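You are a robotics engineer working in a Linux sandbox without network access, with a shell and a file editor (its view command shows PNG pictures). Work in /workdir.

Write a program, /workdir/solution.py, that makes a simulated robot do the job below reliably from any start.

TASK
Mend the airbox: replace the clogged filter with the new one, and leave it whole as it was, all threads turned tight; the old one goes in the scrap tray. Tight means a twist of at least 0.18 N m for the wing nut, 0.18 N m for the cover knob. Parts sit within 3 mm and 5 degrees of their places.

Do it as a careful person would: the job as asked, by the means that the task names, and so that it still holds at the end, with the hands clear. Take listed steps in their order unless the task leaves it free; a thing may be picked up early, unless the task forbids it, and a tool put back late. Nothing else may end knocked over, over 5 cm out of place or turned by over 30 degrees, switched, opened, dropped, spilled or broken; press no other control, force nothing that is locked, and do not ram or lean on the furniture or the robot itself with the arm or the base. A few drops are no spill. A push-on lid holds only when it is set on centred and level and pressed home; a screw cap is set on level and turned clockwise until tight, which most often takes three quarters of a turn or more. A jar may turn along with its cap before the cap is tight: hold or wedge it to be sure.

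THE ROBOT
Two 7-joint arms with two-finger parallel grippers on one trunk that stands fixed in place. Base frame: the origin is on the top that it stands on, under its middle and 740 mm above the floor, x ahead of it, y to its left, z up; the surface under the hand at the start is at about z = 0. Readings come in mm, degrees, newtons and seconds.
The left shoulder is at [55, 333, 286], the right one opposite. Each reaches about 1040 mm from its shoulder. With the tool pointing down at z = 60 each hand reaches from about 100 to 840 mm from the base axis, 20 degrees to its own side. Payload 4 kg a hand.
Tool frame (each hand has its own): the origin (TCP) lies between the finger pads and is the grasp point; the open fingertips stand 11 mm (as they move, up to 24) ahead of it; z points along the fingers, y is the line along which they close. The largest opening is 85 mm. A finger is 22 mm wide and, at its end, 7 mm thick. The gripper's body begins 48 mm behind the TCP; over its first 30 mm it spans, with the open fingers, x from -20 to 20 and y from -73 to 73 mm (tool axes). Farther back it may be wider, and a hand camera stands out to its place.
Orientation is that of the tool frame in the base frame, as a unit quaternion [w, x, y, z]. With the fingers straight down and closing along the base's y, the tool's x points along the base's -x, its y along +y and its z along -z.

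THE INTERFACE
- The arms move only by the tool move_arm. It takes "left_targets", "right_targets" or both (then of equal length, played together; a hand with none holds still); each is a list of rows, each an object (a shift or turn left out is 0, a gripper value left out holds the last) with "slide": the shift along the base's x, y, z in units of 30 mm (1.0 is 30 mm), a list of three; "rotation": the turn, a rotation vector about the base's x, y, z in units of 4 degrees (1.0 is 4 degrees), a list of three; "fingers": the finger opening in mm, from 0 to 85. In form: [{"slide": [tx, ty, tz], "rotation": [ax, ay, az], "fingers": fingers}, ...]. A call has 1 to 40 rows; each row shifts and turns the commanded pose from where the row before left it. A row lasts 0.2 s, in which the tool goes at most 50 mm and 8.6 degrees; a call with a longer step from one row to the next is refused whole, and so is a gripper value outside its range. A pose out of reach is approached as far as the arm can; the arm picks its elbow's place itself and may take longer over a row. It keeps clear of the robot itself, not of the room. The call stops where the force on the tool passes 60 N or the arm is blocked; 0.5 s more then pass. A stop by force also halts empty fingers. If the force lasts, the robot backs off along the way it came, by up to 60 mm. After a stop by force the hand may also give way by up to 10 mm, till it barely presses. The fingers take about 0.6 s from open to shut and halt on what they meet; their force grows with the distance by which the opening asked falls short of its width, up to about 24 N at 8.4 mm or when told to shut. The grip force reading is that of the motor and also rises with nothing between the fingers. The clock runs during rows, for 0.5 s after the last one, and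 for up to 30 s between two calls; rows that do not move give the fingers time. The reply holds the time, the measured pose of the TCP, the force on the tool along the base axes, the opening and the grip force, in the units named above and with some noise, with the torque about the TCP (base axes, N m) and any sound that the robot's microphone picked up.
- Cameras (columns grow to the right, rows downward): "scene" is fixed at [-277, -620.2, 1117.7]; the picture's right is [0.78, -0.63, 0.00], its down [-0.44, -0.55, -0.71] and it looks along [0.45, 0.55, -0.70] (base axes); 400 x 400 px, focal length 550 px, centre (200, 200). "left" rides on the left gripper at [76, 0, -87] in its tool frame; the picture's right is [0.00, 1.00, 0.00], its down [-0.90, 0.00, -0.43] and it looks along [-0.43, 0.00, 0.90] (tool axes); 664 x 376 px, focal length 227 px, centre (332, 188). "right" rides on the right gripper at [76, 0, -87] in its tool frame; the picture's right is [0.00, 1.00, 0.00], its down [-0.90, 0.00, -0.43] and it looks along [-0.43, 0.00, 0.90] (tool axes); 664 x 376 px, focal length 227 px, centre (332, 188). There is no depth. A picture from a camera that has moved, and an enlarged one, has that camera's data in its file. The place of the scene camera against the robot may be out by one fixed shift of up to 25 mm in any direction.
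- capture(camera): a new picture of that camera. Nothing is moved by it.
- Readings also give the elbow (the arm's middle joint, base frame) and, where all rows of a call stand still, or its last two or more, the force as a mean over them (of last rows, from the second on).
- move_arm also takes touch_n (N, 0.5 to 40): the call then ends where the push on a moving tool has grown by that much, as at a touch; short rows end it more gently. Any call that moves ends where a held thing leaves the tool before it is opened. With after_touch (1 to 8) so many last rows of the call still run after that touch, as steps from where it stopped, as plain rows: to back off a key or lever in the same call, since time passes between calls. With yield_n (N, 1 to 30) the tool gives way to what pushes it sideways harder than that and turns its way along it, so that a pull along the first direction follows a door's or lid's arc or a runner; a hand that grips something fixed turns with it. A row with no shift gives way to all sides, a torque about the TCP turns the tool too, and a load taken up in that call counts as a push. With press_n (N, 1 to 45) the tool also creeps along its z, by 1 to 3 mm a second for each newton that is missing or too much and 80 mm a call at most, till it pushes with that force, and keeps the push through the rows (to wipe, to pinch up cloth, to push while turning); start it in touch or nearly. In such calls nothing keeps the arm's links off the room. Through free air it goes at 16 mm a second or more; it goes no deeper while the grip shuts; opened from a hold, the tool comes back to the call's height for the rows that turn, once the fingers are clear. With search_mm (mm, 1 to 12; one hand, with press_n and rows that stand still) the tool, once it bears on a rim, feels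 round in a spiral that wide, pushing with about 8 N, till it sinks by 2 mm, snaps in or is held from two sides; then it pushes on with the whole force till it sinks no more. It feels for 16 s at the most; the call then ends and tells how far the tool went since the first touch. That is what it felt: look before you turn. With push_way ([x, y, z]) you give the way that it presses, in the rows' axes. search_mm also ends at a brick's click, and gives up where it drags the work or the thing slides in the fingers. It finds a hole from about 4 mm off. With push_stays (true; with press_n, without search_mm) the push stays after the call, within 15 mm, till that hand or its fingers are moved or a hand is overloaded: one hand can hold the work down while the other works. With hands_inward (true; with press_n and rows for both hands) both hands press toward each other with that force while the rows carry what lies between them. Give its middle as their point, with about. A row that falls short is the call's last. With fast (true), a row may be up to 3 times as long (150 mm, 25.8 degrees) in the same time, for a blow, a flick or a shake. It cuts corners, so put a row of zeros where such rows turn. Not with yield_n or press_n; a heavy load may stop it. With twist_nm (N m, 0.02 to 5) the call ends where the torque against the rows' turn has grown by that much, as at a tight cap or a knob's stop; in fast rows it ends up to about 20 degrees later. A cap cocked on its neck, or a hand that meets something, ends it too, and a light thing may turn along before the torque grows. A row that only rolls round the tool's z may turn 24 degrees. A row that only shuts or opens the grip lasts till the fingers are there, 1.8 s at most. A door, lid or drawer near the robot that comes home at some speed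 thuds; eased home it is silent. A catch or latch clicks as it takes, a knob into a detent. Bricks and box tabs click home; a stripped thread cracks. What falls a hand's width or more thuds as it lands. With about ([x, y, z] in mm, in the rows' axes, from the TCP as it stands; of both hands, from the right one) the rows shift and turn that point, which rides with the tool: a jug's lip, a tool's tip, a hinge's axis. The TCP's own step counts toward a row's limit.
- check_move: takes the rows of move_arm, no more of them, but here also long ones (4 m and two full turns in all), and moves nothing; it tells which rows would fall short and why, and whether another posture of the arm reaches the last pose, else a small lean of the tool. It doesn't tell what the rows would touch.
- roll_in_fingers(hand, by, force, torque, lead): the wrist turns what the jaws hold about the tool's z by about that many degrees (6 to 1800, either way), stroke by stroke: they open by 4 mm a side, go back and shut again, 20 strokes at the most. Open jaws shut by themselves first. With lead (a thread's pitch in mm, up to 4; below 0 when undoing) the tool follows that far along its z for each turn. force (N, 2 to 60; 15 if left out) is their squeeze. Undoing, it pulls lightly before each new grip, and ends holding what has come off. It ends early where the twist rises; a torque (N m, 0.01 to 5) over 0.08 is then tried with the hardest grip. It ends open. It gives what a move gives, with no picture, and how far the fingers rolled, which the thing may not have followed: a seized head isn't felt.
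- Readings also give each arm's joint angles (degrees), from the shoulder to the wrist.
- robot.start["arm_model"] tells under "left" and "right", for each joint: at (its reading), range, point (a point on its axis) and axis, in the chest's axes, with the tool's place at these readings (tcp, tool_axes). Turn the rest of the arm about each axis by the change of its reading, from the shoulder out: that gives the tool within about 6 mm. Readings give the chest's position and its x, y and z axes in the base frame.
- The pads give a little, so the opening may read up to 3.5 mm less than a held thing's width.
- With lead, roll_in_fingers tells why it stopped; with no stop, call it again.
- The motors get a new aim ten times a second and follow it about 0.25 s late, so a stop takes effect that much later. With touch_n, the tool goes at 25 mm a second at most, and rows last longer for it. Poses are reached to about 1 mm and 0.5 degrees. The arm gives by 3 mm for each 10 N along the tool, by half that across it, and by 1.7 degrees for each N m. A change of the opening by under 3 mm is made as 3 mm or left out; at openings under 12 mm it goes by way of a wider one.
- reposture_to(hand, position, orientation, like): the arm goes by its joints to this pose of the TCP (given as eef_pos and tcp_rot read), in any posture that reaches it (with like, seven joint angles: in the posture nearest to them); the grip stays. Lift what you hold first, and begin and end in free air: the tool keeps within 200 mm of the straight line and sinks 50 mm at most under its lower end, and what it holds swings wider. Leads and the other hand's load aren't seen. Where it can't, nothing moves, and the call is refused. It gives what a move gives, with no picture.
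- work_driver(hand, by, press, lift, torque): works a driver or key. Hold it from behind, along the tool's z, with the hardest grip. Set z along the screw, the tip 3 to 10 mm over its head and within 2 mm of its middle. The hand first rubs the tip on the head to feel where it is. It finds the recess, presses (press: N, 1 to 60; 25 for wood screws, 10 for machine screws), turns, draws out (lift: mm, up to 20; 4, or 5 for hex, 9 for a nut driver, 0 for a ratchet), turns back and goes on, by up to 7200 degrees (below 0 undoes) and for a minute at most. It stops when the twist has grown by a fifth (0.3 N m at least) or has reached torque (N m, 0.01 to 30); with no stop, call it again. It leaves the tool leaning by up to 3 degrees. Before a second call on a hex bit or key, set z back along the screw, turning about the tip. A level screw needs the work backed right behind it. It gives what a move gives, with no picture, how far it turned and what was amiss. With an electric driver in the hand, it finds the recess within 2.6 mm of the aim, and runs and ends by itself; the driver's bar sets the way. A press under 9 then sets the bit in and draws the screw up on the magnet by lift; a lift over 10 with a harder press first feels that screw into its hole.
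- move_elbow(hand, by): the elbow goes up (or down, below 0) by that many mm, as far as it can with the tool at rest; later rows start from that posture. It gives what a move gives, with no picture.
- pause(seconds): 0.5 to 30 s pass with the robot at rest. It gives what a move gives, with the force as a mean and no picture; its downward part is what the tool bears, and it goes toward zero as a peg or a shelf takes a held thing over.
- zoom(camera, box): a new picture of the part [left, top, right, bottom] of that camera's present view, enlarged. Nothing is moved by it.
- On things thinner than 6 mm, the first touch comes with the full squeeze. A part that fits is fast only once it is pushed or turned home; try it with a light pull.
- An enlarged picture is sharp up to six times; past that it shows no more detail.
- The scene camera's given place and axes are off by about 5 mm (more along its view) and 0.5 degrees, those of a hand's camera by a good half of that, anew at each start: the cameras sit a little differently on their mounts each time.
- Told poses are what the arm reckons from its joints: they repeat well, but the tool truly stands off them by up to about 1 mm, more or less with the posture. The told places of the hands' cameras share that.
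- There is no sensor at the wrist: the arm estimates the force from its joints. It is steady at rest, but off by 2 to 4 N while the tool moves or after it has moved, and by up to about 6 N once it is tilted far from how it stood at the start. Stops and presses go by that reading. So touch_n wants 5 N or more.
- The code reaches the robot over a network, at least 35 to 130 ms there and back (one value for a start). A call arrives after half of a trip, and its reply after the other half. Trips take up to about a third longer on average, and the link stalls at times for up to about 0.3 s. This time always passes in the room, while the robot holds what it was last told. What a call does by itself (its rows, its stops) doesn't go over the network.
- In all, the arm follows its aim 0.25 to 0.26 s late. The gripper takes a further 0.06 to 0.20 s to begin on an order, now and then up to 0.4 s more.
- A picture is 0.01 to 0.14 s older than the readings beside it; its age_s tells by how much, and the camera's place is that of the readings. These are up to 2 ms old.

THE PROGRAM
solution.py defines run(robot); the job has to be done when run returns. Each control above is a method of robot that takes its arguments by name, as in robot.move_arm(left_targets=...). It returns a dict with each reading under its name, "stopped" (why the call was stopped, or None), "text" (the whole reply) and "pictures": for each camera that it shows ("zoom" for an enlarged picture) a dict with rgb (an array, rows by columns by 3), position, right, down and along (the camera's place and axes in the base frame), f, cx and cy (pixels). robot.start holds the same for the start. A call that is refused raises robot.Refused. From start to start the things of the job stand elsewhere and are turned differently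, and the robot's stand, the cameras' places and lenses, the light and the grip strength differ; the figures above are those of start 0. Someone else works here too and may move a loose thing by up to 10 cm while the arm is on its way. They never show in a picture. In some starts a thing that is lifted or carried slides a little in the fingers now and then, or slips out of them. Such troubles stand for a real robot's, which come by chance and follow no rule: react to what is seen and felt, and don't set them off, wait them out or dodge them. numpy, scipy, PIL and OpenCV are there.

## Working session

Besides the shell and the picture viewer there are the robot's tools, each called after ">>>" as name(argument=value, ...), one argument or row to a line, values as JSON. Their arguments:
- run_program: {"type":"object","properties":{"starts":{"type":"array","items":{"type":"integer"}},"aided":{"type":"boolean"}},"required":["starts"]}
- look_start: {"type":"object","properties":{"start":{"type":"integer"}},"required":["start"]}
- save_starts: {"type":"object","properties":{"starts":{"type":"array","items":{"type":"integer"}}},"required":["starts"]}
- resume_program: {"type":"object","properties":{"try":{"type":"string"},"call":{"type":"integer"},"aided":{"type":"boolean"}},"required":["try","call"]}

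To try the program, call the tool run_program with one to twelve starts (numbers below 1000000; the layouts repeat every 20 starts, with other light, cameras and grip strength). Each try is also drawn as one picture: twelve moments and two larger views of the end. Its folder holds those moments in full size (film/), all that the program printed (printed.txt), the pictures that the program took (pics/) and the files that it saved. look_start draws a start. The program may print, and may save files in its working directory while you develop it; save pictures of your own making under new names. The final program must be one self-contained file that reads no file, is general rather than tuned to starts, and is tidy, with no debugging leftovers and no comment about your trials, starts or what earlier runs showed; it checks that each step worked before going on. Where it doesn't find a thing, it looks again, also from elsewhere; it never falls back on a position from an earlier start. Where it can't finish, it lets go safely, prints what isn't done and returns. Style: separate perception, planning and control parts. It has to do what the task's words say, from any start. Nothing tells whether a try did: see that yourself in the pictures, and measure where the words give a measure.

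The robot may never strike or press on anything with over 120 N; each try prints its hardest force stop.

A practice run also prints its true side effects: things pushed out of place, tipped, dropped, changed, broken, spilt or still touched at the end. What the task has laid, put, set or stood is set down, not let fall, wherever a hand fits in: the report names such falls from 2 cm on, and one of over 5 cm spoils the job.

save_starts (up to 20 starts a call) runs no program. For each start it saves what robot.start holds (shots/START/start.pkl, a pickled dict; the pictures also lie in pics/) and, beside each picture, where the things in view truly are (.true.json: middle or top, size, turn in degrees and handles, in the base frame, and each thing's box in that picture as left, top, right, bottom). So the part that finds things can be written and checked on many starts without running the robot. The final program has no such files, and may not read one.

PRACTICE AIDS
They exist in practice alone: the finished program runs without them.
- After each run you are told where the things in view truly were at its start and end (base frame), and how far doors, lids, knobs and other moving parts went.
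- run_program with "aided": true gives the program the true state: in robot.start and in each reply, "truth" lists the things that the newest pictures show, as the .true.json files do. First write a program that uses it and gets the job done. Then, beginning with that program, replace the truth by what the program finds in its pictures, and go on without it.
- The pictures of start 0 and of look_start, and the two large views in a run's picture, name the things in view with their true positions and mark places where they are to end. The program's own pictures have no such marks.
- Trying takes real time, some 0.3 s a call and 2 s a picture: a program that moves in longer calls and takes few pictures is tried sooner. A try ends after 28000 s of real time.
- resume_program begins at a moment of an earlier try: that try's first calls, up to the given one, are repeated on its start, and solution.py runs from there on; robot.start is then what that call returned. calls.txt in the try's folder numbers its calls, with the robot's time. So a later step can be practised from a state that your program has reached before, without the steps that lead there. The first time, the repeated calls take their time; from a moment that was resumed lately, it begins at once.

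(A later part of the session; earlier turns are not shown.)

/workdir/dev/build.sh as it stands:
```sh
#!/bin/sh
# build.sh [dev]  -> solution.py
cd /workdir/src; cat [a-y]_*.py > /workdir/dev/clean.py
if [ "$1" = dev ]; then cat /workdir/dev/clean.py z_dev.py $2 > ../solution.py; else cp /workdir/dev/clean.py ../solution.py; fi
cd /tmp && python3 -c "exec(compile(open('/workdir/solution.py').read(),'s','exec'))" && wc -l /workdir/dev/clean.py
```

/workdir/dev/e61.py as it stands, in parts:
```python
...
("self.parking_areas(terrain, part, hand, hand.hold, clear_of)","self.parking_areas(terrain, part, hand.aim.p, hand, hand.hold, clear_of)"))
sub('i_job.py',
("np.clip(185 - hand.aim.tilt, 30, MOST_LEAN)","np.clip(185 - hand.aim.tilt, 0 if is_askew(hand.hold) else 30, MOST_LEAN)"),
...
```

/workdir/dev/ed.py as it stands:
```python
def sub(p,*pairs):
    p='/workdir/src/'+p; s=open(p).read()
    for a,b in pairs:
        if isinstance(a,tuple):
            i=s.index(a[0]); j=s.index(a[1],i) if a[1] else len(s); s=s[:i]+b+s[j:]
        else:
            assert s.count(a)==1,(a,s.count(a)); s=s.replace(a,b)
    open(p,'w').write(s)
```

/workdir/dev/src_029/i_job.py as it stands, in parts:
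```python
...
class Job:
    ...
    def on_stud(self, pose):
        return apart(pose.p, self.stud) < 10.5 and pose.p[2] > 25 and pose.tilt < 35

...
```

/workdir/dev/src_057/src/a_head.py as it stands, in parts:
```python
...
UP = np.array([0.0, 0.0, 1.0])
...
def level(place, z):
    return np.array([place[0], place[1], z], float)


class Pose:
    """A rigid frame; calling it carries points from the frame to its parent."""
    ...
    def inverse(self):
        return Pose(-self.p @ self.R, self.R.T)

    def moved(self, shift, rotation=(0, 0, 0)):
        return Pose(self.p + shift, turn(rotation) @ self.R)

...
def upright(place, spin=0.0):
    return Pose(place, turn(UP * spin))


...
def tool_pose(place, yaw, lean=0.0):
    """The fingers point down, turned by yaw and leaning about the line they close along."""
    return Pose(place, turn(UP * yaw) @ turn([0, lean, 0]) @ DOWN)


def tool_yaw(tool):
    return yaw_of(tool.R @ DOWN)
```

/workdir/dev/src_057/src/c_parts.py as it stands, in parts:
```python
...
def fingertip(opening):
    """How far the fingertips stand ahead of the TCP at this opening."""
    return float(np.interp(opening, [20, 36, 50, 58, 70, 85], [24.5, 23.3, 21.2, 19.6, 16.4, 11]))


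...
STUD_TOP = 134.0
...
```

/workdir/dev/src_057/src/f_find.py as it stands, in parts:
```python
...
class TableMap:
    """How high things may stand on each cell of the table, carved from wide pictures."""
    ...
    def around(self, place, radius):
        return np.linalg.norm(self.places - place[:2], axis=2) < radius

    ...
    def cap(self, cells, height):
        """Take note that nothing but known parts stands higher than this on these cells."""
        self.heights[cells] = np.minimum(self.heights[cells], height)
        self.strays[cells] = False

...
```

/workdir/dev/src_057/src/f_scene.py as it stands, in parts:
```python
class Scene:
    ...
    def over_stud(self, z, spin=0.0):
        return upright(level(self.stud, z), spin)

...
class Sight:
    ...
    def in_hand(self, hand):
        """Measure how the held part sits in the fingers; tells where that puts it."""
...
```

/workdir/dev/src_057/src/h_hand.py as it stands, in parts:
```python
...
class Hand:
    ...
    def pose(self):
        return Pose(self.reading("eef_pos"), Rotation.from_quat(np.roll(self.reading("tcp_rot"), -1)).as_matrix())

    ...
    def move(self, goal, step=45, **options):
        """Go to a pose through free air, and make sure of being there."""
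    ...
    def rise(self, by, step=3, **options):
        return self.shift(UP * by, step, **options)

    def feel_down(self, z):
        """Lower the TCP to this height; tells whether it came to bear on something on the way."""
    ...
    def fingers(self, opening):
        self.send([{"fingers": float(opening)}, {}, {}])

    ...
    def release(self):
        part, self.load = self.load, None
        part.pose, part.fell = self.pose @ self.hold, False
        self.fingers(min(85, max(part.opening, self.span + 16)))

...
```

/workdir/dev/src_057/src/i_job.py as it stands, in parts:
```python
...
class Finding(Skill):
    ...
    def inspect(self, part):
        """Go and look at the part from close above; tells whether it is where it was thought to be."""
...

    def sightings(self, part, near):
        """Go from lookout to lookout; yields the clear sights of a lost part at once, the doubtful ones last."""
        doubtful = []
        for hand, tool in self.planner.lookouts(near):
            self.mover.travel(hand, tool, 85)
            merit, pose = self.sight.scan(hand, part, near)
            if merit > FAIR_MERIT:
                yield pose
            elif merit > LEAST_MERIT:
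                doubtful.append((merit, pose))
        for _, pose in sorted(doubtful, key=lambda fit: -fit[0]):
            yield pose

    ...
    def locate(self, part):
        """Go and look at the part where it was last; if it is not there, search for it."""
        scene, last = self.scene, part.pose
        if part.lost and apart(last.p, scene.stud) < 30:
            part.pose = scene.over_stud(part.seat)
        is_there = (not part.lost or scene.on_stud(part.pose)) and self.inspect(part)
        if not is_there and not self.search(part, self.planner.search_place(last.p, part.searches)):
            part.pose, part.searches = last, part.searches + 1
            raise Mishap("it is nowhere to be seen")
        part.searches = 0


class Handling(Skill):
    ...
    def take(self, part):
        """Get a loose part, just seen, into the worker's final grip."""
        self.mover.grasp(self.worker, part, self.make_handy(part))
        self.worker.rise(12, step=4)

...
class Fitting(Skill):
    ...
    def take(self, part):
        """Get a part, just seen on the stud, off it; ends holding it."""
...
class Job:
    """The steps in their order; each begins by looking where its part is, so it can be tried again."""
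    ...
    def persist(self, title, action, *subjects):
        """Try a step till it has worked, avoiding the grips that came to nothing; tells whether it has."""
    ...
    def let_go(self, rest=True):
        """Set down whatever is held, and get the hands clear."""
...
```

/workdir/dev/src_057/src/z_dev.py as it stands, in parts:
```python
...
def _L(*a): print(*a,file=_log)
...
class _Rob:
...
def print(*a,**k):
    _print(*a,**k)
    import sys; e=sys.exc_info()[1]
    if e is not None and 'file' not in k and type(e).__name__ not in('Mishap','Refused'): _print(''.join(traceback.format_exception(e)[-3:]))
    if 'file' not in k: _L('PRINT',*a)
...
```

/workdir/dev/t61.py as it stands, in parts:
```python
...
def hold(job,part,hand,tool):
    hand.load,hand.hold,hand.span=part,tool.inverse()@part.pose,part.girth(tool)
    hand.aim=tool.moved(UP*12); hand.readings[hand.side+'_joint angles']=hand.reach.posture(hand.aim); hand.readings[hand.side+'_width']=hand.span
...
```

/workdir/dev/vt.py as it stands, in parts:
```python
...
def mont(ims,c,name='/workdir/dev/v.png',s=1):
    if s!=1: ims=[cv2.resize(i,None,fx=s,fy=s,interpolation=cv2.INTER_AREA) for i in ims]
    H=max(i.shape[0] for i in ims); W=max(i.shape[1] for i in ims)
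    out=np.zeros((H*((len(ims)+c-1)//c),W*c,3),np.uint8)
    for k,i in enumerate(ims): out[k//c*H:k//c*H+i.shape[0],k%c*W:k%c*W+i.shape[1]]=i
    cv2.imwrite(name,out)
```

View /workdir/runs/057_start310/film.png

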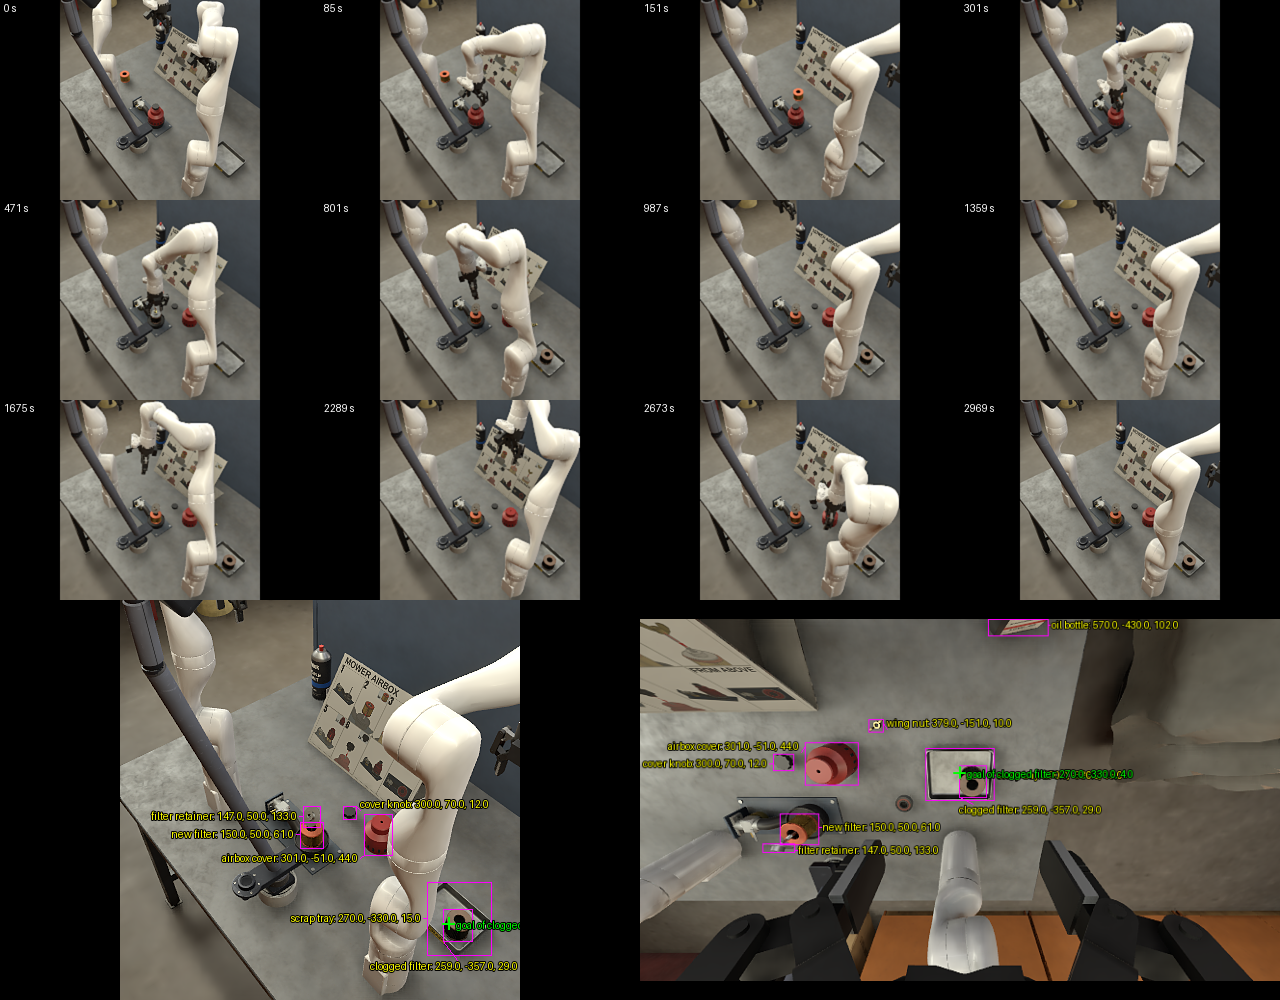

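```bash
cd /workdir; R=runs/057_start310; awk '$2>640 && $2<800' $R/calls.txt | awk '{printf "%s:%s:%s ", $1,$2,substr($4,1,4)}'; echo; ls $R/pics | sed -n '1,4p'; ls $R/pics | grep png | sed -n '60,130p' | tr '\n' ' '
```

```text
357:641.8:move 358:644.6:move 359:647.4:move 360:647.5:capt 361:648.6:move 362:648.7:zoom 363:650.9:move 364:653.7:move 365:655.3:move 366:656.5:move 367:656.6:zoom 368:659.4:move 369:661.9:move 370:663.1:move 371:663.1:zoom 372:664.5:move 373:665.3:move 374:671.7:move 375:672.5:move 376:673.3:move 377:673.4:zoom 378:675.4:move 379:676.3:move 380:677.3:move 381:677.4:zoom 382:678.5:move 383:679.6:move 384:682.2:move 385:683.4:move 386:683.5:capt 387:684.7:move 388:684.8:zoom 389:686.0:move 390:688.7:move 391:690.3:move 392:691.5:move 393:691.6:zoom 394:693.9:move 395:696.9:move 396:697.0:zoom 397:698.3:move 398:699.9:move 399:700.9:move 400:702.1:move 401:702.9:move 402:704.2:move 403:704.3:zoom 404:704.6:zoom 405:708.7:move 406:708.8:capt 407:709.1:zoom 408:711.4:zoom 409:713.4:zoom 410:715.6:zoom 411:718.1:zoom 412:720.4:zoom 413:722.2:zoom 414:724.0:zoom 415:726.0:zoom 416:728.3:zoom 417:730.3:zoom 418:732.6:zoom 419:734.8:zoom 420:737.4:zoom 421:739.5:zoom 422:741.3:zoom 423:743.3:zoom 424:745.2:zoom 425:748.0:zoom 426:750.9:zoom 427:753.0:zoom 428:754.9:zoom 429:759.8:move 430:762.5:move 431:762.7:capt 432:762.9:zoom 433:765.4:zoom 434:767.4:zoom 435:769.7:zoom 436:772.1:zoom 437:774.5:zoom 438:776.4:zoom 439:778.6:zoom 440:781.0:zoom 441:783.6:zoom 442:786.3:zoom 443:788.7:zoom 444:791.1:zoom 445:793.4:zoom 446:796.2:zoom 447:798.7:zoom 
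000_left.json
000_left.png
000_right.json
000_right.png
1050_zoom.png 1053_right.png 1054_zoom.png 1055_zoom.png 1056_zoom.png 1057_zoom.png 1059_zoom.png 105_zoom.png 1060_zoom.png 1061_zoom.png 1062_zoom.png 1063_zoom.png 1064_zoom.png 1065_zoom.png 1066_zoom.png 1067_zoom.png 1068_zoom.png 1069_zoom.png 1070_zoom.png 1074_right.png 1075_zoom.png 1076_zoom.png 1077_zoom.png 1078_zoom.png 1079_zoom.png 1080_zoom.png 1081_zoom.png 1082_zoom.png 1083_zoom.png 1084_zoom.png 1085_zoom.png 1086_zoom.png 1087_zoom.png 1088_zoom.png 1089_zoom.png 1090_zoom.png 1091_zoom.png 1092_zoom.png 1093_zoom.png 1094_zoom.png 1095_zoom.png 1097_right.png 1098_zoom.png 1099_zoom.png 1100_zoom.png 1101_zoom.png 1102_zoom.png 1103_zoom.png 1104_zoom.png 1105_zoom.png 1106_zoom.png 1107_zoom.png 1108_zoom.png 1109_zoom.png 110_zoom.png 1110_zoom.png 1111_zoom.png 1112_zoom.png 1113_zoom.png 1114_zoom.png 1116_zoom.png 1117_zoom.png 1118_zoom.png 1119_zoom.png 1121_right.png 1122_zoom.png 1123_zoom.png 1124_zoom.png 1125_zoom.png 1126_zoom.png 1127_zoom.png 
```

```bash
cd /workdir/dev; cat ../runs/057_start310/pics/396_zoom.json; python3 - <<'EOF'
from vt import *
R='/workdir/runs/057_start310/pics/'
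ims=[cv2.imread(R+'%d_zoom.png'%k)[::-1,::-1] for k in (388,393,396,403,404)]
ims=[np.ascontiguousarray(i[:,(i.shape[1]-i.shape[0])//2:(i.shape[1]+i.shape[0])//2]) for i in ims]
w=cv2.imread(R+'406_right.png')[::-1,::-1]; ims.append(np.ascontiguousarray(w[:,144:520]))
mont(ims,3)
EOF
```

```text
cat: ../runs/057_start310/pics/396_zoom.json: No such file or directory
[ WARN:0@0.026] global loadsave.cpp:275 findDecoder imread_('/workdir/runs/057_start310/pics/388_zoom.png'): can't open/read file: check file path/integrity
Traceback (most recent call last):
  File "<stdin>", line 3, in <module>
TypeError: 'NoneType' object is not subscriptable
```

View /workdir/dev/v.png

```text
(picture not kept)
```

```bash
cd /workdir/dev; python3 - <<'EOF'
from vt import *
import os,json
R='/workdir/runs/057_start310/'
pics=sorted([f for f in os.listdir(R+'pics') if f.endswith('png') and not f.startswith('000')],key=lambda f:int(f.split('_')[0]))
calls=[l.split() for l in open(R+'calls.txt')]; calls=[int(c[0]) for c in calls if c[3] in('zoom','capture')]
print(len(pics),len(calls)); m=dict(zip(calls,pics)); print({k:m[k] for k in (388,393,396,403,404,406)})
ims=[cv2.imread(R+'pics/'+m[k])[::-1,::-1] for k in (388,393,396,403,404,406)]
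ims=[np.ascontiguousarray(i[:,(i.shape[1]-i.shape[0])//2:(i.shape[1]+i.shape[0])//2]) for i in ims]
mont(ims,3); print(open(R+'pics/'+m[396][:-3]+'json').read())
EOF
```

```text
924 924
{388: '435_zoom.png', 393: '440_zoom.png', 396: '443_zoom.png', 403: '450_zoom.png', 404: '451_zoom.png', 406: '453_right.png'}
{"position": [148.5, 125.1, 260.5], "right": [1.0, 0.0002, 0.0032], "down": [-0.0012, -0.9082, 0.4185], "along": [0.003, -0.4185, -0.9082], "f": 502.1, "cx": 328.7, "cy": 95.1, "age_s": 0.023}
```

View /workdir/dev/v.png

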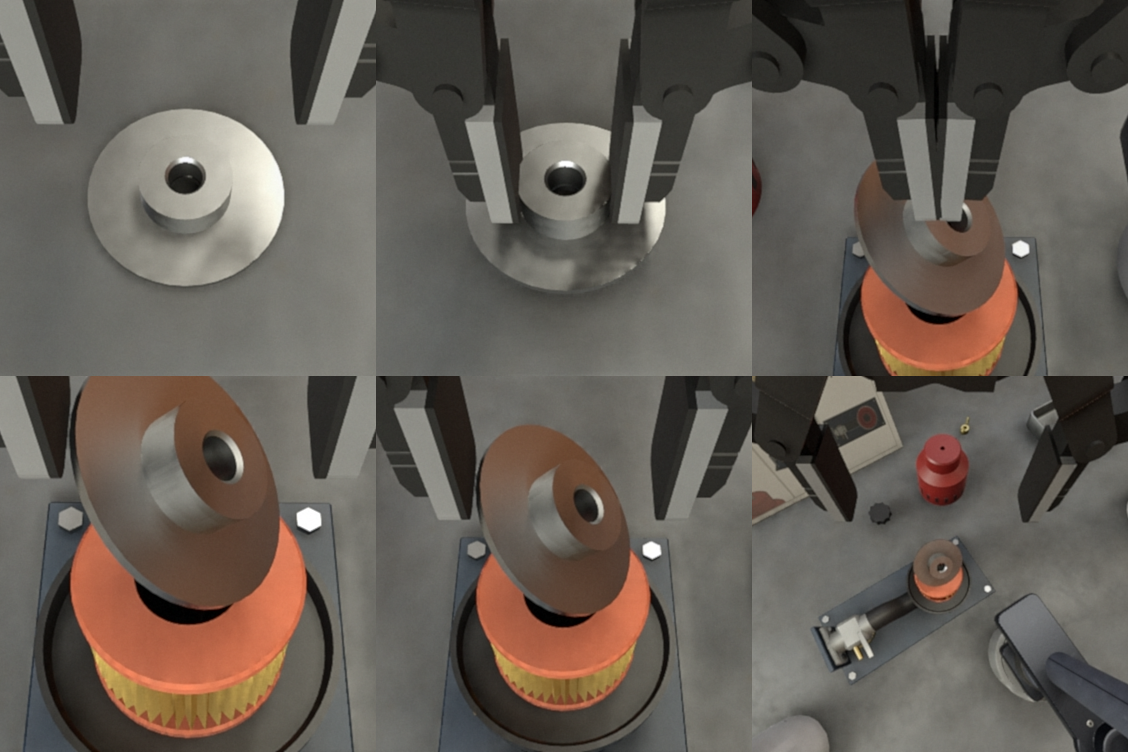

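```bash
cd /workdir/dev; cat > e62.py <<'EOF'
from ed import sub
sub('i_job.py',
("""    def sightings(self, part, near):""",'''    def comb_stud(self, part):
        """From over the stud, run the fingers down past its tip: a part cocked there is levelled and slides down."""
        hand, gap = self.worker, 30
        hand.rise(20, step=10)
        hand.fingers(gap)
        hand.feel_down(max(STUD_TOP - 14, part.seat + 4) + fingertip(gap))

    def sightings(self, part, near):'''),
("""and self.inspect(part)
        if not is_there and not self.search""","""and self.inspect(part)
        if not is_there and part.fell and scene.on_stud(part.pose):
            self.comb_stud(part)
            is_there = self.inspect(part)
        if not is_there and not self.search"""))
EOF
python3 e62.py; cat ../src/zz_state.txt; ./build.sh dev zz_state.txt
```

```text
# ---- practice only: save what the first steps learn
def run(robot):
    job=Job(_Rob(robot)); sc=job.scene
    for s in job.steps()[:3]: job.persist(*s)
    P=lambda q:(q.p,q.R)
    pickle.dump(dict(heights=sc.table.heights,stud=sc.stud,tray=P(sc.tray.pose),hands={k:(P(h.mount),P(h.lens[0]),h.lens[1:],h.grey) for k,h in job.hands.items()}),open('state.pkl','wb'))
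2276 /workdir/dev/clean.py
```

>>> run_program(
  starts=[310],
  aided=true,
)

```text
start 310: the program ran to its end; ended at 93 s after 50 calls; force stops 0; side effects: none; picture: runs/058_start310/film.png
truly, at the start (base frame, mm): new filter middle [216.0, 438.0, 25.0], turned -107.0 degrees; airbox cover middle [150.0, 50.0, 80.0], turned -90.0 degrees; cover knob middle [150.0, 50.0, 136.0], turned -90.0 degrees; scrap tray top [270.0, -330.0, 4.0], turned -90.0 degrees; leaflet middle [500.0, 180.0, 133.0], turned -89.0 degrees; ball bearing middle [190.0, -190.0, 7.0], turned -85.0 degrees; scrap tray middle [270.0, -330.0, 15.0], turned -90.0 degrees
truly, at the end (base frame, mm): new filter middle [216.0, 438.0, 25.0], turned -107.0 degrees; airbox cover middle [150.0, 50.0, 80.0], turned -90.0 degrees; cover knob middle [150.0, 50.0, 136.0], turned -90.0 degrees; scrap tray top [270.0, -330.0, 4.0], turned -90.0 degrees; ball bearing middle [190.0, -190.0, 7.0], turned -85.0 degrees; leaflet middle [500.0, 180.0, 133.0], turned -89.0 degrees; scrap tray middle [270.0, -330.0, 15.0], turned -90.0 degrees
```

```bash
cd /workdir; python3 - <<'EOF'
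import pickle,zlib,base64
st=base64.b64encode(zlib.compress(open('runs/058_start310/state.pkl','rb').read(),9))
open('src/zz_perch.txt','w').write('''

# ---- practice only
import random
def run(robot):
    job=Job(_Rob(robot)); sc=job.scene; st=pickle.loads(__import__('zlib').decompress(__import__('base64').b64decode(_STATE)))
    sc.table=TableMap([]); sc.table.heights=st['heights']; sc.stud=st['stud']; sc.tray.pose=Pose(*st['tray'])
    for k,(m,seat,lens,grey) in st['hands'].items():
        h=job.hands[k]; h.mount=Pose(*m); h.lens=(Pose(*seat),*lens); h.grey=grey
    h=job.worker; print('at',h.pose.p,h.width); job.TRIES=2
    sc.new.pose=sc.over_stud(36); sc.old.pose=upright(np.array([259,-357,4.]))
    for p,xy,a in ((sc.knob,(300,70),0),(sc.cover,(301,-51),0),(sc.nut,(379,-151),126)): p.pose=upright(level(xy,0),a)
    sc.table.cap(sc.table.around(np.array([216,438.]),50),0)
    part=sc.retainer; part.pose=sc.over_stud(140); part.lost=part.fell=True
    rng=random.Random(1)
    for n in range(5):
        ok=job.persist('put on',job.put_on,part); print(n,ok,part.pose.p,'t',h.readings['time_s'])
        if not ok or n==4: break
        job.finding.locate(part); job.fitting.take(part); job.sight.in_hand(h)
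        way=rng.uniform(0,360); lean=rng.choice([-40,-32,32,40])
        tool=tool_pose(UP,tool_yaw(h.aim)+rng.uniform(-80,0),lean); R=tool.R@h.hold.R
        goal=Pose(level(sc.stud,STUD_TOP)-R[:,2]*rng.uniform(1,3),R)@h.hold.inverse()
        h.rise(25); h.move(goal.moved(UP*25)); h.feel_down(goal.p[2]); h.release(); part.lost=part.fell=True; h.rise(60,step=10); _L('PERCH',lean)
    job.let_go()
_STATE='''+repr(st)+'\n')
EOF
dev/build.sh dev zz_perch.txt
```

```text
2276 /workdir/dev/clean.py
```

>>> resume_program(
  try="057_start310",
  call=401,
  aided=true,
)

```text
start 310: the program ran to its end; ended at 955 s after 193 calls; force stops 0; side effects: none; picture: runs/059_start310/film.png
truly, at the start (base frame, mm): new filter middle [216.0, 438.0, 25.0], turned -107.0 degrees; airbox cover middle [150.0, 50.0, 80.0], turned -90.0 degrees; cover knob middle [150.0, 50.0, 136.0], turned -90.0 degrees; scrap tray top [270.0, -330.0, 4.0], turned -90.0 degrees; leaflet middle [500.0, 180.0, 133.0], turned -89.0 degrees; ball bearing middle [190.0, -190.0, 7.0], turned -85.0 degrees; scrap tray middle [270.0, -330.0, 15.0], turned -90.0 degrees
truly, at the end (base frame, mm): new filter middle [149.0, 50.0, 61.0], turned -121.0 degrees; filter retainer middle [150.0, 50.0, 92.0], turned 88.0 degrees; airbox cover middle [301.0, -51.0, 44.0], turned -90.0 degrees; wing nut middle [379.0, -151.0, 10.0], turned 126.0 degrees; cover knob middle [300.0, 70.0, 12.0], turned -117.0 degrees; clogged filter middle [273.0, -330.0, 29.0], turned 116.0 degrees; scrap tray top [270.0, -330.0, 4.0], turned -90.0 degrees; oil bottle middle [570.0, -430.0, 102.0], turned -80.0 degrees; scrap tray middle [270.0, -330.0, 15.0], turned -90.0 degrees
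at [149.3  50.4 200. ] 46.5
0 True [149.32  50.68  86.  ] t 740.1
1 True [149.46  50.36  86.  ] t 794.8
2 True [149.22  50.17  86.  ] t 840.7
3 True [148.99  50.72  86.  ] t 890.4
4 True [149.38  50.84  86.01] t 944.1
```

```bash
cd /workdir; grep "PERCH\|PRINT\|comb_stud>feel\|on_stud\|snagged" runs/059_start310/log.txt | grep -v on_level | sed 's/ J \[.*E \[[^]]*\]//; s/ \+/ /g' | cut -c1-185
```

```text
PRINT at [149.3 50.4 200. ] 46.5
 v001 recognise put_on>locate>inspect>on_stud retainer met [0.22] NONE T [147.0, 50.0, 133.0] [111.0, 155.0] -94.0 43 0.2s
 v002 fit_snagged put_on>locate>inspect>snagged retainer met 0.1 [148.99 60.05 107.68] tilt 14.7 spin -0 col 0.16 T [147.0, 50.0, 133.0] [111.0, 155.0] -94.0 43 1.4s
#6 t711 r put_on>locate>comb_stud>feel_down>rise>shift 11 [149.2 49.5 143.6] yaw -90 w 30.5 F [-0.4 2.8 4.1] Mz 0.1 
 v003 recognise put_on>locate>inspect>on_stud retainer met [0.68] [149.33 50.02 86.58] tilt 0.0 spin -0 col 0.99 T [150.0, 49.0, 92.0] [86.0, 97.0] -109.0 0 0.2s
 v007 recognise put_on>locate>inspect>on_stud retainer met [0.68] [149.26 50.69 86.17] tilt 0.0 spin 0 col 0.98 T [150.0, 50.0, 92.0] [86.0, 97.0] -110.0 0 0.2s
PRINT 0 True [149.32 50.68 86. ] t 740.1
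 v008 recognise locate>inspect>on_stud retainer met [0.65] [149.4 50.87 86.16] tilt 0.0 spin 0 col 0.98 T [150.0, 50.0, 92.0] [86.0, 97.0] -110.0 0 0.2s
PERCH -40
 v010 recognise put_on>locate>inspect>on_stud retainer met [0.68] [149.35 49.84 86.25] tilt 0.0 spin -0 col 0.99 T [150.0, 49.0, 92.0] [86.0, 97.0] -162.0 0 0.2s
 v014 recognise put_on>locate>inspect>on_stud retainer met [0.68] [149.46 50.36 86.01] tilt 0.0 spin -0 col 0.99 T [150.0, 50.0, 92.0] [86.0, 97.0] -163.0 0 0.2s
PRINT 1 True [149.46 50.36 86. ] t 794.8
 v015 recognise locate>inspect>on_stud retainer met [0.65] [149.51 50.32 86.06] tilt 0.0 spin -0 col 0.99 T [150.0, 50.0, 92.0] [86.0, 97.0] -163.0 0 0.2s
PERCH 40
 v017 recognise put_on>locate>inspect>on_stud retainer met [0.61] [149.05 49.93 86.11] tilt 0.0 spin -0 col 0.99 T [150.0, 50.0, 92.0] [86.0, 97.0] -170.0 0 0.2s
 v021 recognise put_on>locate>inspect>on_stud retainer met [0.68] [149.29 50.15 85.81] tilt 0.0 spin -0 col 0.99 T [150.0, 50.0, 92.0] [86.0, 97.0] -169.0 0 0.2s
PRINT 2 True [149.22 50.17 86. ] t 840.7
 v022 recognise locate>inspect>on_stud retainer met [0.67] [149.26 50.22 85.8 ] tilt 0.0 spin -0 col 0.99 T [150.0, 50.0, 92.0] [86.0, 97.0] -169.0 0 0.2s
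PERCH 40
 v024 recognise put_on>locate>inspect>on_stud retainer met [0.66] [148.95 51.37 86.14] tilt 0.0 spin -0 col 0.98 T [150.0, 51.0, 92.0] [86.0, 97.0] 161.0 0 0.2s
 v028 recognise put_on>locate>inspect>on_stud retainer met [0.69] [148.97 50.72 86.04] tilt 0.0 spin 0 col 0.99 T [150.0, 50.0, 92.0] [86.0, 97.0] 161.0 0 0.2s
PRINT 3 True [148.99 50.72 86. ] t 890.4
 v029 recognise locate>inspect>on_stud retainer met [0.69] [149.03 50.77 86.05] tilt 0.0 spin 0 col 0.99 T [150.0, 50.0, 92.0] [86.0, 97.0] 161.0 0 0.2s
PERCH 40
 v031 recognise put_on>locate>inspect>on_stud retainer met [0.67] [149.47 50. 86.35] tilt 0.0 spin -0 col 0.99 T [150.0, 49.0, 92.0] [86.0, 97.0] 88.0 0 0.2s
 v035 recognise put_on>locate>inspect>on_stud retainer met [0.67] [149.24 50.86 86.34] tilt 0.0 spin 0 col 0.98 T [150.0, 50.0, 92.0] [86.0, 97.0] 88.0 0 0.1s
PRINT 4 True [149.38 50.84 86.01] t 944.1
```

```bash
cd /workdir; dev/build.sh; cd dev; python3 unused.py | grep -v free; awk 'length>120' ../solution.py | wc -l; grep -n -i "practice\|_L(\|truth\|open(\|start [0-9]\|trial\|debug" ../solution.py; sed -n 1,32p ../solution.py
```

```text
2276 /workdir/dev/clean.py
unused []
undefined []
0
1047:        def in_the_open(point):
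1055:            places += [level(place, 1) for place in patches if in_the_open(level(place, shape.height + 12))
1067:            seen = pose and (place[2] > 25 or in_the_open(pose(shape.middle) + 20 * UP))
"""Mend the airbox: swap the clogged filter for the new one and screw it all together again.

From the stud's foot up, the airbox is filter, retainer, wing nut, cover and cover knob.  The
right hand works on the stud; the left one only fetches what the right cannot reach.

The file's sections: geometry, models of the parts, perception, planning, control, the skills
that join these three, and the job.  Lengths are in mm, angles in degrees, places in the base
frame.
"""
import functools
import itertools
from dataclasses import dataclass, field, replace

import cv2
import numpy as np
from scipy import ndimage
from scipy.spatial.transform import Rotation


class Mishap(Exception):
    """A step went wrong; it may be tried again."""


# ======================================================================================
# Geometry
# ======================================================================================

UP = np.array([0.0, 0.0, 1.0])


def turn(vector):
    """Rotation matrix of a rotation vector."""
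```

>>> run_program(
  starts=[312,313,314,315,316,317,318,319,320,321,326,330],
)

```text
start 312: the program ran to its end; ended at 1193 s after 674 calls; force stops 0; side effects: none; picture: runs/060_start312/film.png
truly, at the start (base frame, mm): new filter middle [367.0, 311.0, 25.0], turned 56.0 degrees; airbox cover middle [250.0, 150.0, 80.0], turned -90.0 degrees; cover knob middle [250.0, 150.0, 136.0], turned -90.0 degrees; scrap tray top [370.0, -230.0, 4.0], turned -90.0 degrees; leaflet middle [602.0, 160.0, 133.0], turned -97.0 degrees; ball bearing middle [290.0, -90.0, 7.0], turned -85.0 degrees; spray can middle [690.0, 650.0, 98.0], turned -100.0 degrees; scrap tray middle [370.0, -230.0, 15.0], turned -90.0 degrees
truly, at the end (base frame, mm): new filter middle [250.0, 150.0, 61.0], turned 79.0 degrees; airbox cover middle [250.0, 150.0, 80.0], turned -90.0 degrees; cover knob middle [250.0, 150.0, 136.0], turned -85.0 degrees; clogged filter middle [369.0, -229.0, 29.0], turned -165.0 degrees; scrap tray top [370.0, -230.0, 4.0], turned -90.0 degrees; scrap tray middle [370.0, -230.0, 15.0], turned -90.0 degrees
The wing nut holds 0.64 N m.
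The cover knob holds 0.42 N m.
The airbox is mended.

start 313: the program ran to its end; ended at 1171 s after 670 calls; force stops 0; side effects: none; picture: runs/060_start313/film.png
truly, at the start (base frame, mm): new filter middle [357.0, 177.0, 25.0], turned -155.0 degrees; airbox cover middle [250.0, 150.0, 80.0], turned -90.0 degrees; cover knob middle [250.0, 150.0, 136.0], turned -90.0 degrees; scrap tray top [370.0, -230.0, 4.0], turned -90.0 degrees; leaflet middle [586.0, 350.0, 133.0], turned -111.0 degrees; ball bearing middle [290.0, -90.0, 7.0], turned -85.0 degrees; scrap tray middle [370.0, -230.0, 15.0], turned -90.0 degrees; spray can middle [690.0, 650.0, 98.0], turned -100.0 degrees
truly, at the end (base frame, mm): new filter middle [250.0, 150.0, 61.0], turned -146.0 degrees; airbox cover middle [250.0, 150.0, 80.0], turned -90.0 degrees; cover knob middle [250.0, 150.0, 136.0], turned 58.0 degrees; clogged filter middle [370.0, -228.0, 29.0], turned -165.0 degrees; scrap tray top [370.0, -230.0, 4.0], turned -90.0 degrees; scrap tray middle [370.0, -230.0, 15.0], turned -90.0 degrees
The wing nut holds 0.75 N m.
The cover knob holds 0.79 N m.
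The airbox is mended.

start 314: the program ran to its end; ended at 1170 s after 701 calls; force stops 0; side effects: none; picture: runs/060_start314/film.png
truly, at the start (base frame, mm): new filter middle [348.0, 331.0, 25.0], turned -61.0 degrees; airbox cover middle [200.0, 0.0, 80.0], turned -90.0 degrees; cover knob middle [200.0, 0.0, 136.0], turned -90.0 degrees; scrap tray top [320.0, -380.0, 4.0], turned -90.0 degrees; leaflet middle [553.0, 184.0, 133.0], turned -101.0 degrees; ball bearing middle [240.0, -240.0, 7.0], turned -85.0 degrees; scrap tray middle [320.0, -380.0, 15.0], turned -90.0 degrees; oil bottle middle [620.0, -480.0, 102.0], turned -80.0 degrees
truly, at the end (base frame, mm): new filter middle [200.0, 1.0, 61.0], turned -69.0 degrees; airbox cover middle [200.0, 0.0, 80.0], turned -90.0 degrees; cover knob middle [200.0, 0.0, 136.0], turned -124.0 degrees; clogged filter middle [323.0, -379.0, 29.0], turned 150.0 degrees; scrap tray top [320.0, -380.0, 4.0], turned -90.0 degrees; scrap tray middle [320.0, -380.0, 15.0], turned -90.0 degrees; ball bearing middle [240.0, -240.0, 7.0], turned -85.0 degrees; oil bottle middle [620.0, -480.0, 102.0], turned -80.0 degrees
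The wing nut holds 0.74 N m.
The cover knob holds 0.72 N m.
The airbox is mended.

start 315: the program ran to its end; ended at 1199 s after 705 calls; force stops 0; side effects: none; picture: runs/060_start315/film.png
truly, at the start (base frame, mm): new filter middle [449.0, 490.0, 25.0], turned -116.0 degrees; airbox cover middle [200.0, 50.0, 80.0], turned -90.0 degrees; cover knob middle [200.0, 50.0, 136.0], turned -90.0 degrees; scrap tray top [320.0, -330.0, 4.0], turned -90.0 degrees; ball bearing middle [240.0, -190.0, 7.0], turned -85.0 degrees; leaflet middle [555.0, 186.0, 133.0], turned -79.0 degrees
truly, at the end (base frame, mm): new filter middle [200.0, 51.0, 61.0], turned -134.0 degrees; airbox cover middle [200.0, 50.0, 80.0], turned -90.0 degrees; cover knob middle [200.0, 50.0, 136.0], turned -161.0 degrees; clogged filter middle [324.0, -330.0, 29.0], turned 75.0 degrees; scrap tray top [320.0, -330.0, 4.0], turned -90.0 degrees; scrap tray middle [320.0, -330.0, 15.0], turned -90.0 degrees; oil bottle middle [620.0, -430.0, 102.0], turned -80.0 degrees
The wing nut holds 0.68 N m.
The cover knob holds 0.75 N m.
The airbox is mended.

start 316: the program ran to its end; ended at 1334 s after 775 calls; force stops 0; side effects: none; picture: runs/060_start316/film.png
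truly, at the start (base frame, mm): new filter middle [217.0, 344.0, 25.0], turned -107.0 degrees; airbox cover middle [150.0, 0.0, 80.0], turned -90.0 degrees; cover knob middle [150.0, 0.0, 136.0], turned -90.0 degrees; scrap tray top [270.0, -380.0, 4.0], turned -90.0 degrees; leaflet middle [491.0, 55.0, 133.0], turned -73.0 degrees; ball bearing middle [190.0, -240.0, 7.0], turned -85.0 degrees
truly, at the end (base frame, mm): new filter middle [150.0, 0.0, 61.0], turned -92.0 degrees; airbox cover middle [150.0, 0.0, 80.0], turned -90.0 degrees; cover knob middle [150.0, 0.0, 136.0], turned -116.0 degrees; clogged filter middle [272.0, -380.0, 29.0], turned 120.0 degrees; scrap tray top [270.0, -380.0, 4.0], turned -90.0 degrees; oil bottle middle [570.0, -480.0, 102.0], turned -80.0 degrees; scrap tray middle [270.0, -380.0, 15.0], turned -90.0 degrees
The wing nut holds 0.89 N m.
The cover knob holds 0.36 N m.
The airbox is mended.

start 317: the program ran to its end; ended at 1170 s after 681 calls; force stops 0; side effects: none; picture: runs/060_start317/film.png
truly, at the start (base frame, mm): new filter middle [491.0, 378.0, 25.0], turned -119.0 degrees; airbox cover middle [283.0, 212.0, 80.0], turned -135.0 degrees; cover knob middle [283.0, 212.0, 136.0], turned -135.0 degrees; scrap tray top [99.0, -141.0, 4.0], turned -135.0 degrees; leaflet middle [496.0, 39.0, 133.0], turned -151.0 degrees; ball bearing middle [141.0, 14.0, 7.0], turned -130.0 degrees; scrap tray middle [99.0, -141.0, 15.0], turned -135.0 degrees
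truly, at the end (base frame, mm): new filter middle [283.0, 213.0, 61.0], turned 9.0 degrees; airbox cover middle [282.0, 212.0, 80.0], turned -135.0 degrees; cover knob middle [283.0, 212.0, 136.0], turned -161.0 degrees; clogged filter middle [100.0, -142.0, 29.0], turned -75.0 degrees; scrap tray top [99.0, -141.0, 4.0], turned -135.0 degrees; oil bottle middle [240.0, -424.0, 102.0], turned -125.0 degrees
The wing nut holds 0.63 N m.
The cover knob holds 0.57 N m.
The airbox is mended.

start 318: the program ran to its end; ended at 1167 s after 691 calls; force stops 0; side effects: none; picture: runs/060_start318/film.png
truly, at the start (base frame, mm): new filter middle [203.0, 335.0, 25.0], turned -1.0 degrees; airbox cover middle [150.0, 50.0, 80.0], turned -90.0 degrees; cover knob middle [150.0, 50.0, 136.0], turned -90.0 degrees; scrap tray top [270.0, -330.0, 4.0], turned -90.0 degrees; leaflet middle [489.0, 15.0, 133.0], turned -82.0 degrees; ball bearing middle [190.0, -190.0, 7.0], turned -85.0 degrees
truly, at the end (base frame, mm): new filter middle [150.0, 50.0, 61.0], turned 46.0 degrees; airbox cover middle [150.0, 50.0, 80.0], turned -91.0 degrees; cover knob middle [150.0, 50.0, 136.0], turned -114.0 degrees; clogged filter middle [270.0, -331.0, 29.0], turned 120.0 degrees; scrap tray top [270.0, -330.0, 4.0], turned -90.0 degrees; oil bottle middle [570.0, -430.0, 102.0], turned -80.0 degrees; scrap tray middle [270.0, -330.0, 15.0], turned -90.0 degrees
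The wing nut holds 0.85 N m.
The cover knob holds 0.44 N m.
The airbox is mended.

start 319: the program ran to its end; ended at 1233 s after 700 calls; force stops 0; side effects: none; picture: runs/060_start319/film.png
truly, at the start (base frame, mm): new filter middle [328.0, 445.0, 25.0], turned 108.0 degrees; airbox cover middle [200.0, 100.0, 80.0], turned -90.0 degrees; cover knob middle [200.0, 100.0, 136.0], turned -90.0 degrees; scrap tray top [320.0, -280.0, 4.0], turned -90.0 degrees; leaflet middle [459.0, 162.0, 133.0], turned -74.0 degrees; spray can middle [640.0, 600.0, 98.0], turned -100.0 degrees; ball bearing middle [240.0, -140.0, 7.0], turned -85.0 degrees
truly, at the end (base frame, mm): new filter middle [200.0, 100.0, 61.0], turned -179.0 degrees; airbox cover middle [200.0, 100.0, 80.0], turned -90.0 degrees; cover knob middle [200.0, 100.0, 136.0], turned 64.0 degrees; clogged filter middle [322.0, -280.0, 29.0], turned 76.0 degrees; scrap tray top [320.0, -280.0, 4.0], turned -90.0 degrees; scrap tray middle [320.0, -280.0, 15.0], turned -90.0 degrees; oil bottle middle [620.0, -380.0, 102.0], turned -80.0 degrees
The wing nut holds 0.35 N m.
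The cover knob holds 0.45 N m.
The airbox is mended.

start 320: the program ran to its end; ended at 1145 s after 673 calls; force stops 0; side effects: none; picture: runs/060_start320/film.png
truly, at the start (base frame, mm): new filter middle [425.0, 236.0, 25.0], turned -55.0 degrees; airbox cover middle [250.0, 150.0, 80.0], turned -90.0 degrees; cover knob middle [250.0, 150.0, 136.0], turned -90.0 degrees; scrap tray top [370.0, -230.0, 4.0], turned -90.0 degrees; ball bearing middle [290.0, -90.0, 7.0], turned -85.0 degrees; leaflet middle [612.0, 242.0, 133.0], turned -89.0 degrees; scrap tray middle [370.0, -230.0, 15.0], turned -90.0 degrees
truly, at the end (base frame, mm): new filter middle [250.0, 150.0, 61.0], turned -1.0 degrees; airbox cover middle [250.0, 151.0, 80.0], turned -90.0 degrees; cover knob middle [250.0, 150.0, 136.0], turned -120.0 degrees; clogged filter middle [370.0, -228.0, 29.0], turned -165.0 degrees; scrap tray top [370.0, -230.0, 4.0], turned -90.0 degrees; scrap tray middle [370.0, -230.0, 15.0], turned -90.0 degrees
The wing nut holds 0.64 N m.
The cover knob holds 0.56 N m.
The airbox is mended.

start 321: the program ran to its end; ended at 1156 s after 677 calls; force stops 0; side effects: none; picture: runs/060_start321/film.png
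truly, at the start (base frame, mm): new filter middle [165.0, 319.0, 25.0], turned -180.0 degrees; airbox cover middle [150.0, 50.0, 80.0], turned -90.0 degrees; cover knob middle [150.0, 50.0, 136.0], turned -90.0 degrees; scrap tray top [270.0, -330.0, 4.0], turned -90.0 degrees; leaflet middle [476.0, 17.0, 133.0], turned -107.0 degrees; ball bearing middle [190.0, -190.0, 7.0], turned -85.0 degrees; scrap tray middle [270.0, -330.0, 15.0], turned -90.0 degrees
truly, at the end (base frame, mm): new filter middle [150.0, 50.0, 61.0], turned -162.0 degrees; airbox cover middle [150.0, 50.0, 80.0], turned -90.0 degrees; cover knob middle [150.0, 50.0, 136.0], turned -127.0 degrees; clogged filter middle [272.0, -330.0, 29.0], turned 120.0 degrees; scrap tray top [270.0, -330.0, 4.0], turned -90.0 degrees; oil bottle middle [570.0, -430.0, 102.0], turned -80.0 degrees; scrap tray middle [270.0, -330.0, 15.0], turned -90.0 degrees
The wing nut holds 0.80 N m.
The cover knob holds 0.97 N m.
The airbox is mended.

start 326: the program ran to its end; ended at 1325 s after 761 calls; force stops 0; side effects: none; picture: runs/060_start326/film.png
truly, at the start (base frame, mm): new filter middle [362.0, 444.0, 25.0], turned 11.0 degrees; airbox cover middle [283.0, 212.0, 80.0], turned -135.0 degrees; cover knob middle [283.0, 212.0, 136.0], turned -135.0 degrees; scrap tray top [99.0, -141.0, 4.0], turned -135.0 degrees; leaflet middle [592.0, 156.0, 133.0], turned -147.0 degrees; ball bearing middle [141.0, 14.0, 7.0], turned -130.0 degrees; scrap tray middle [99.0, -141.0, 15.0], turned -135.0 degrees
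truly, at the end (base frame, mm): new filter middle [283.0, 212.0, 61.0], turned -14.0 degrees; airbox cover middle [283.0, 212.0, 80.0], turned -112.0 degrees; cover knob middle [283.0, 212.0, 136.0], turned -149.0 degrees; clogged filter middle [100.0, -141.0, 29.0], turned 135.0 degrees; scrap tray top [99.0, -141.0, 4.0], turned -135.0 degrees; oil bottle middle [240.0, -424.0, 102.0], turned -125.0 degrees
have the new filter at hand: it slipped out of the fingers
The wing nut holds 0.58 N m.
put on the cover: it slipped out of the fingers
The cover knob holds 0.64 N m.
The airbox is mended.

start 330: the program ran to its end; ended at 1360 s after 782 calls; force stops 0; side effects: none; picture: runs/060_start330/film.png
truly, at the start (base frame, mm): new filter middle [216.0, 438.0, 25.0], turned -107.0 degrees; airbox cover middle [150.0, 50.0, 80.0], turned -90.0 degrees; cover knob middle [150.0, 50.0, 136.0], turned -90.0 degrees; scrap tray top [270.0, -330.0, 4.0], turned -90.0 degrees; spray can middle [590.0, 550.0, 98.0], turned -100.0 degrees; leaflet middle [500.0, 180.0, 133.0], turned -89.0 degrees; ball bearing middle [190.0, -190.0, 7.0], turned -85.0 degrees
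truly, at the end (base frame, mm): airbox cover middle [150.0, 50.0, 80.0], turned -90.0 degrees; wing nut middle [150.0, 50.0, 107.0], turned -51.0 degrees; cover knob middle [150.0, 50.0, 136.0], turned 53.0 degrees; clogged filter middle [274.0, -330.0, 29.0], turned 120.0 degrees; scrap tray top [270.0, -330.0, 4.0], turned -90.0 degrees; oil bottle middle [570.0, -430.0, 102.0], turned -80.0 degrees; scrap tray middle [270.0, -330.0, 15.0], turned -90.0 degrees
take off the wing nut: it slipped out of the fingers
The wing nut holds 0.89 N m.
The cover knob holds 0.49 N m.
The airbox is mended.
```

```bash
cd /workdir; cp solution.py dev/banked_060.py; cp -r src dev/src_060; cd dev; python3 - <<'EOF'
from vt import *
import os
def pics(R):
    return [R+'pics/'+f for f in sorted([f for f in os.listdir(R+'pics') if f.endswith('png') and not f.startswith('000')],key=lambda f:int(f.split('_')[0]))]
def sq(f):
    i=cv2.imread(f)[::-1,::-1]; return np.ascontiguousarray(i[:,(i.shape[1]-i.shape[0])//2:(i.shape[1]+i.shape[0])//2])
import json
def over(P,xy):
    out=[]
    for f in P:
        if 'zoom' not in f: continue
        d=json.load(open(f[:-3]+'json')); p=np.array(d['position'])
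        if np.hypot(*(p[:2]-xy))<110: out.append(f)
    return out
A=over(pics('/workdir/runs/060_start326/'),np.array([283,212])); B=over(pics('/workdir/runs/060_start330/'),np.array([150,50]))
print(len(A),len(B))
n=len(B)
mont([sq(f) for f in A[7:12]+A[-1:]+[B[int(n*s)] for s in (.50,.54,.58,.66,.80)]+B[-1:]],6,s=.7)
EOF
```

```text
84 86
```

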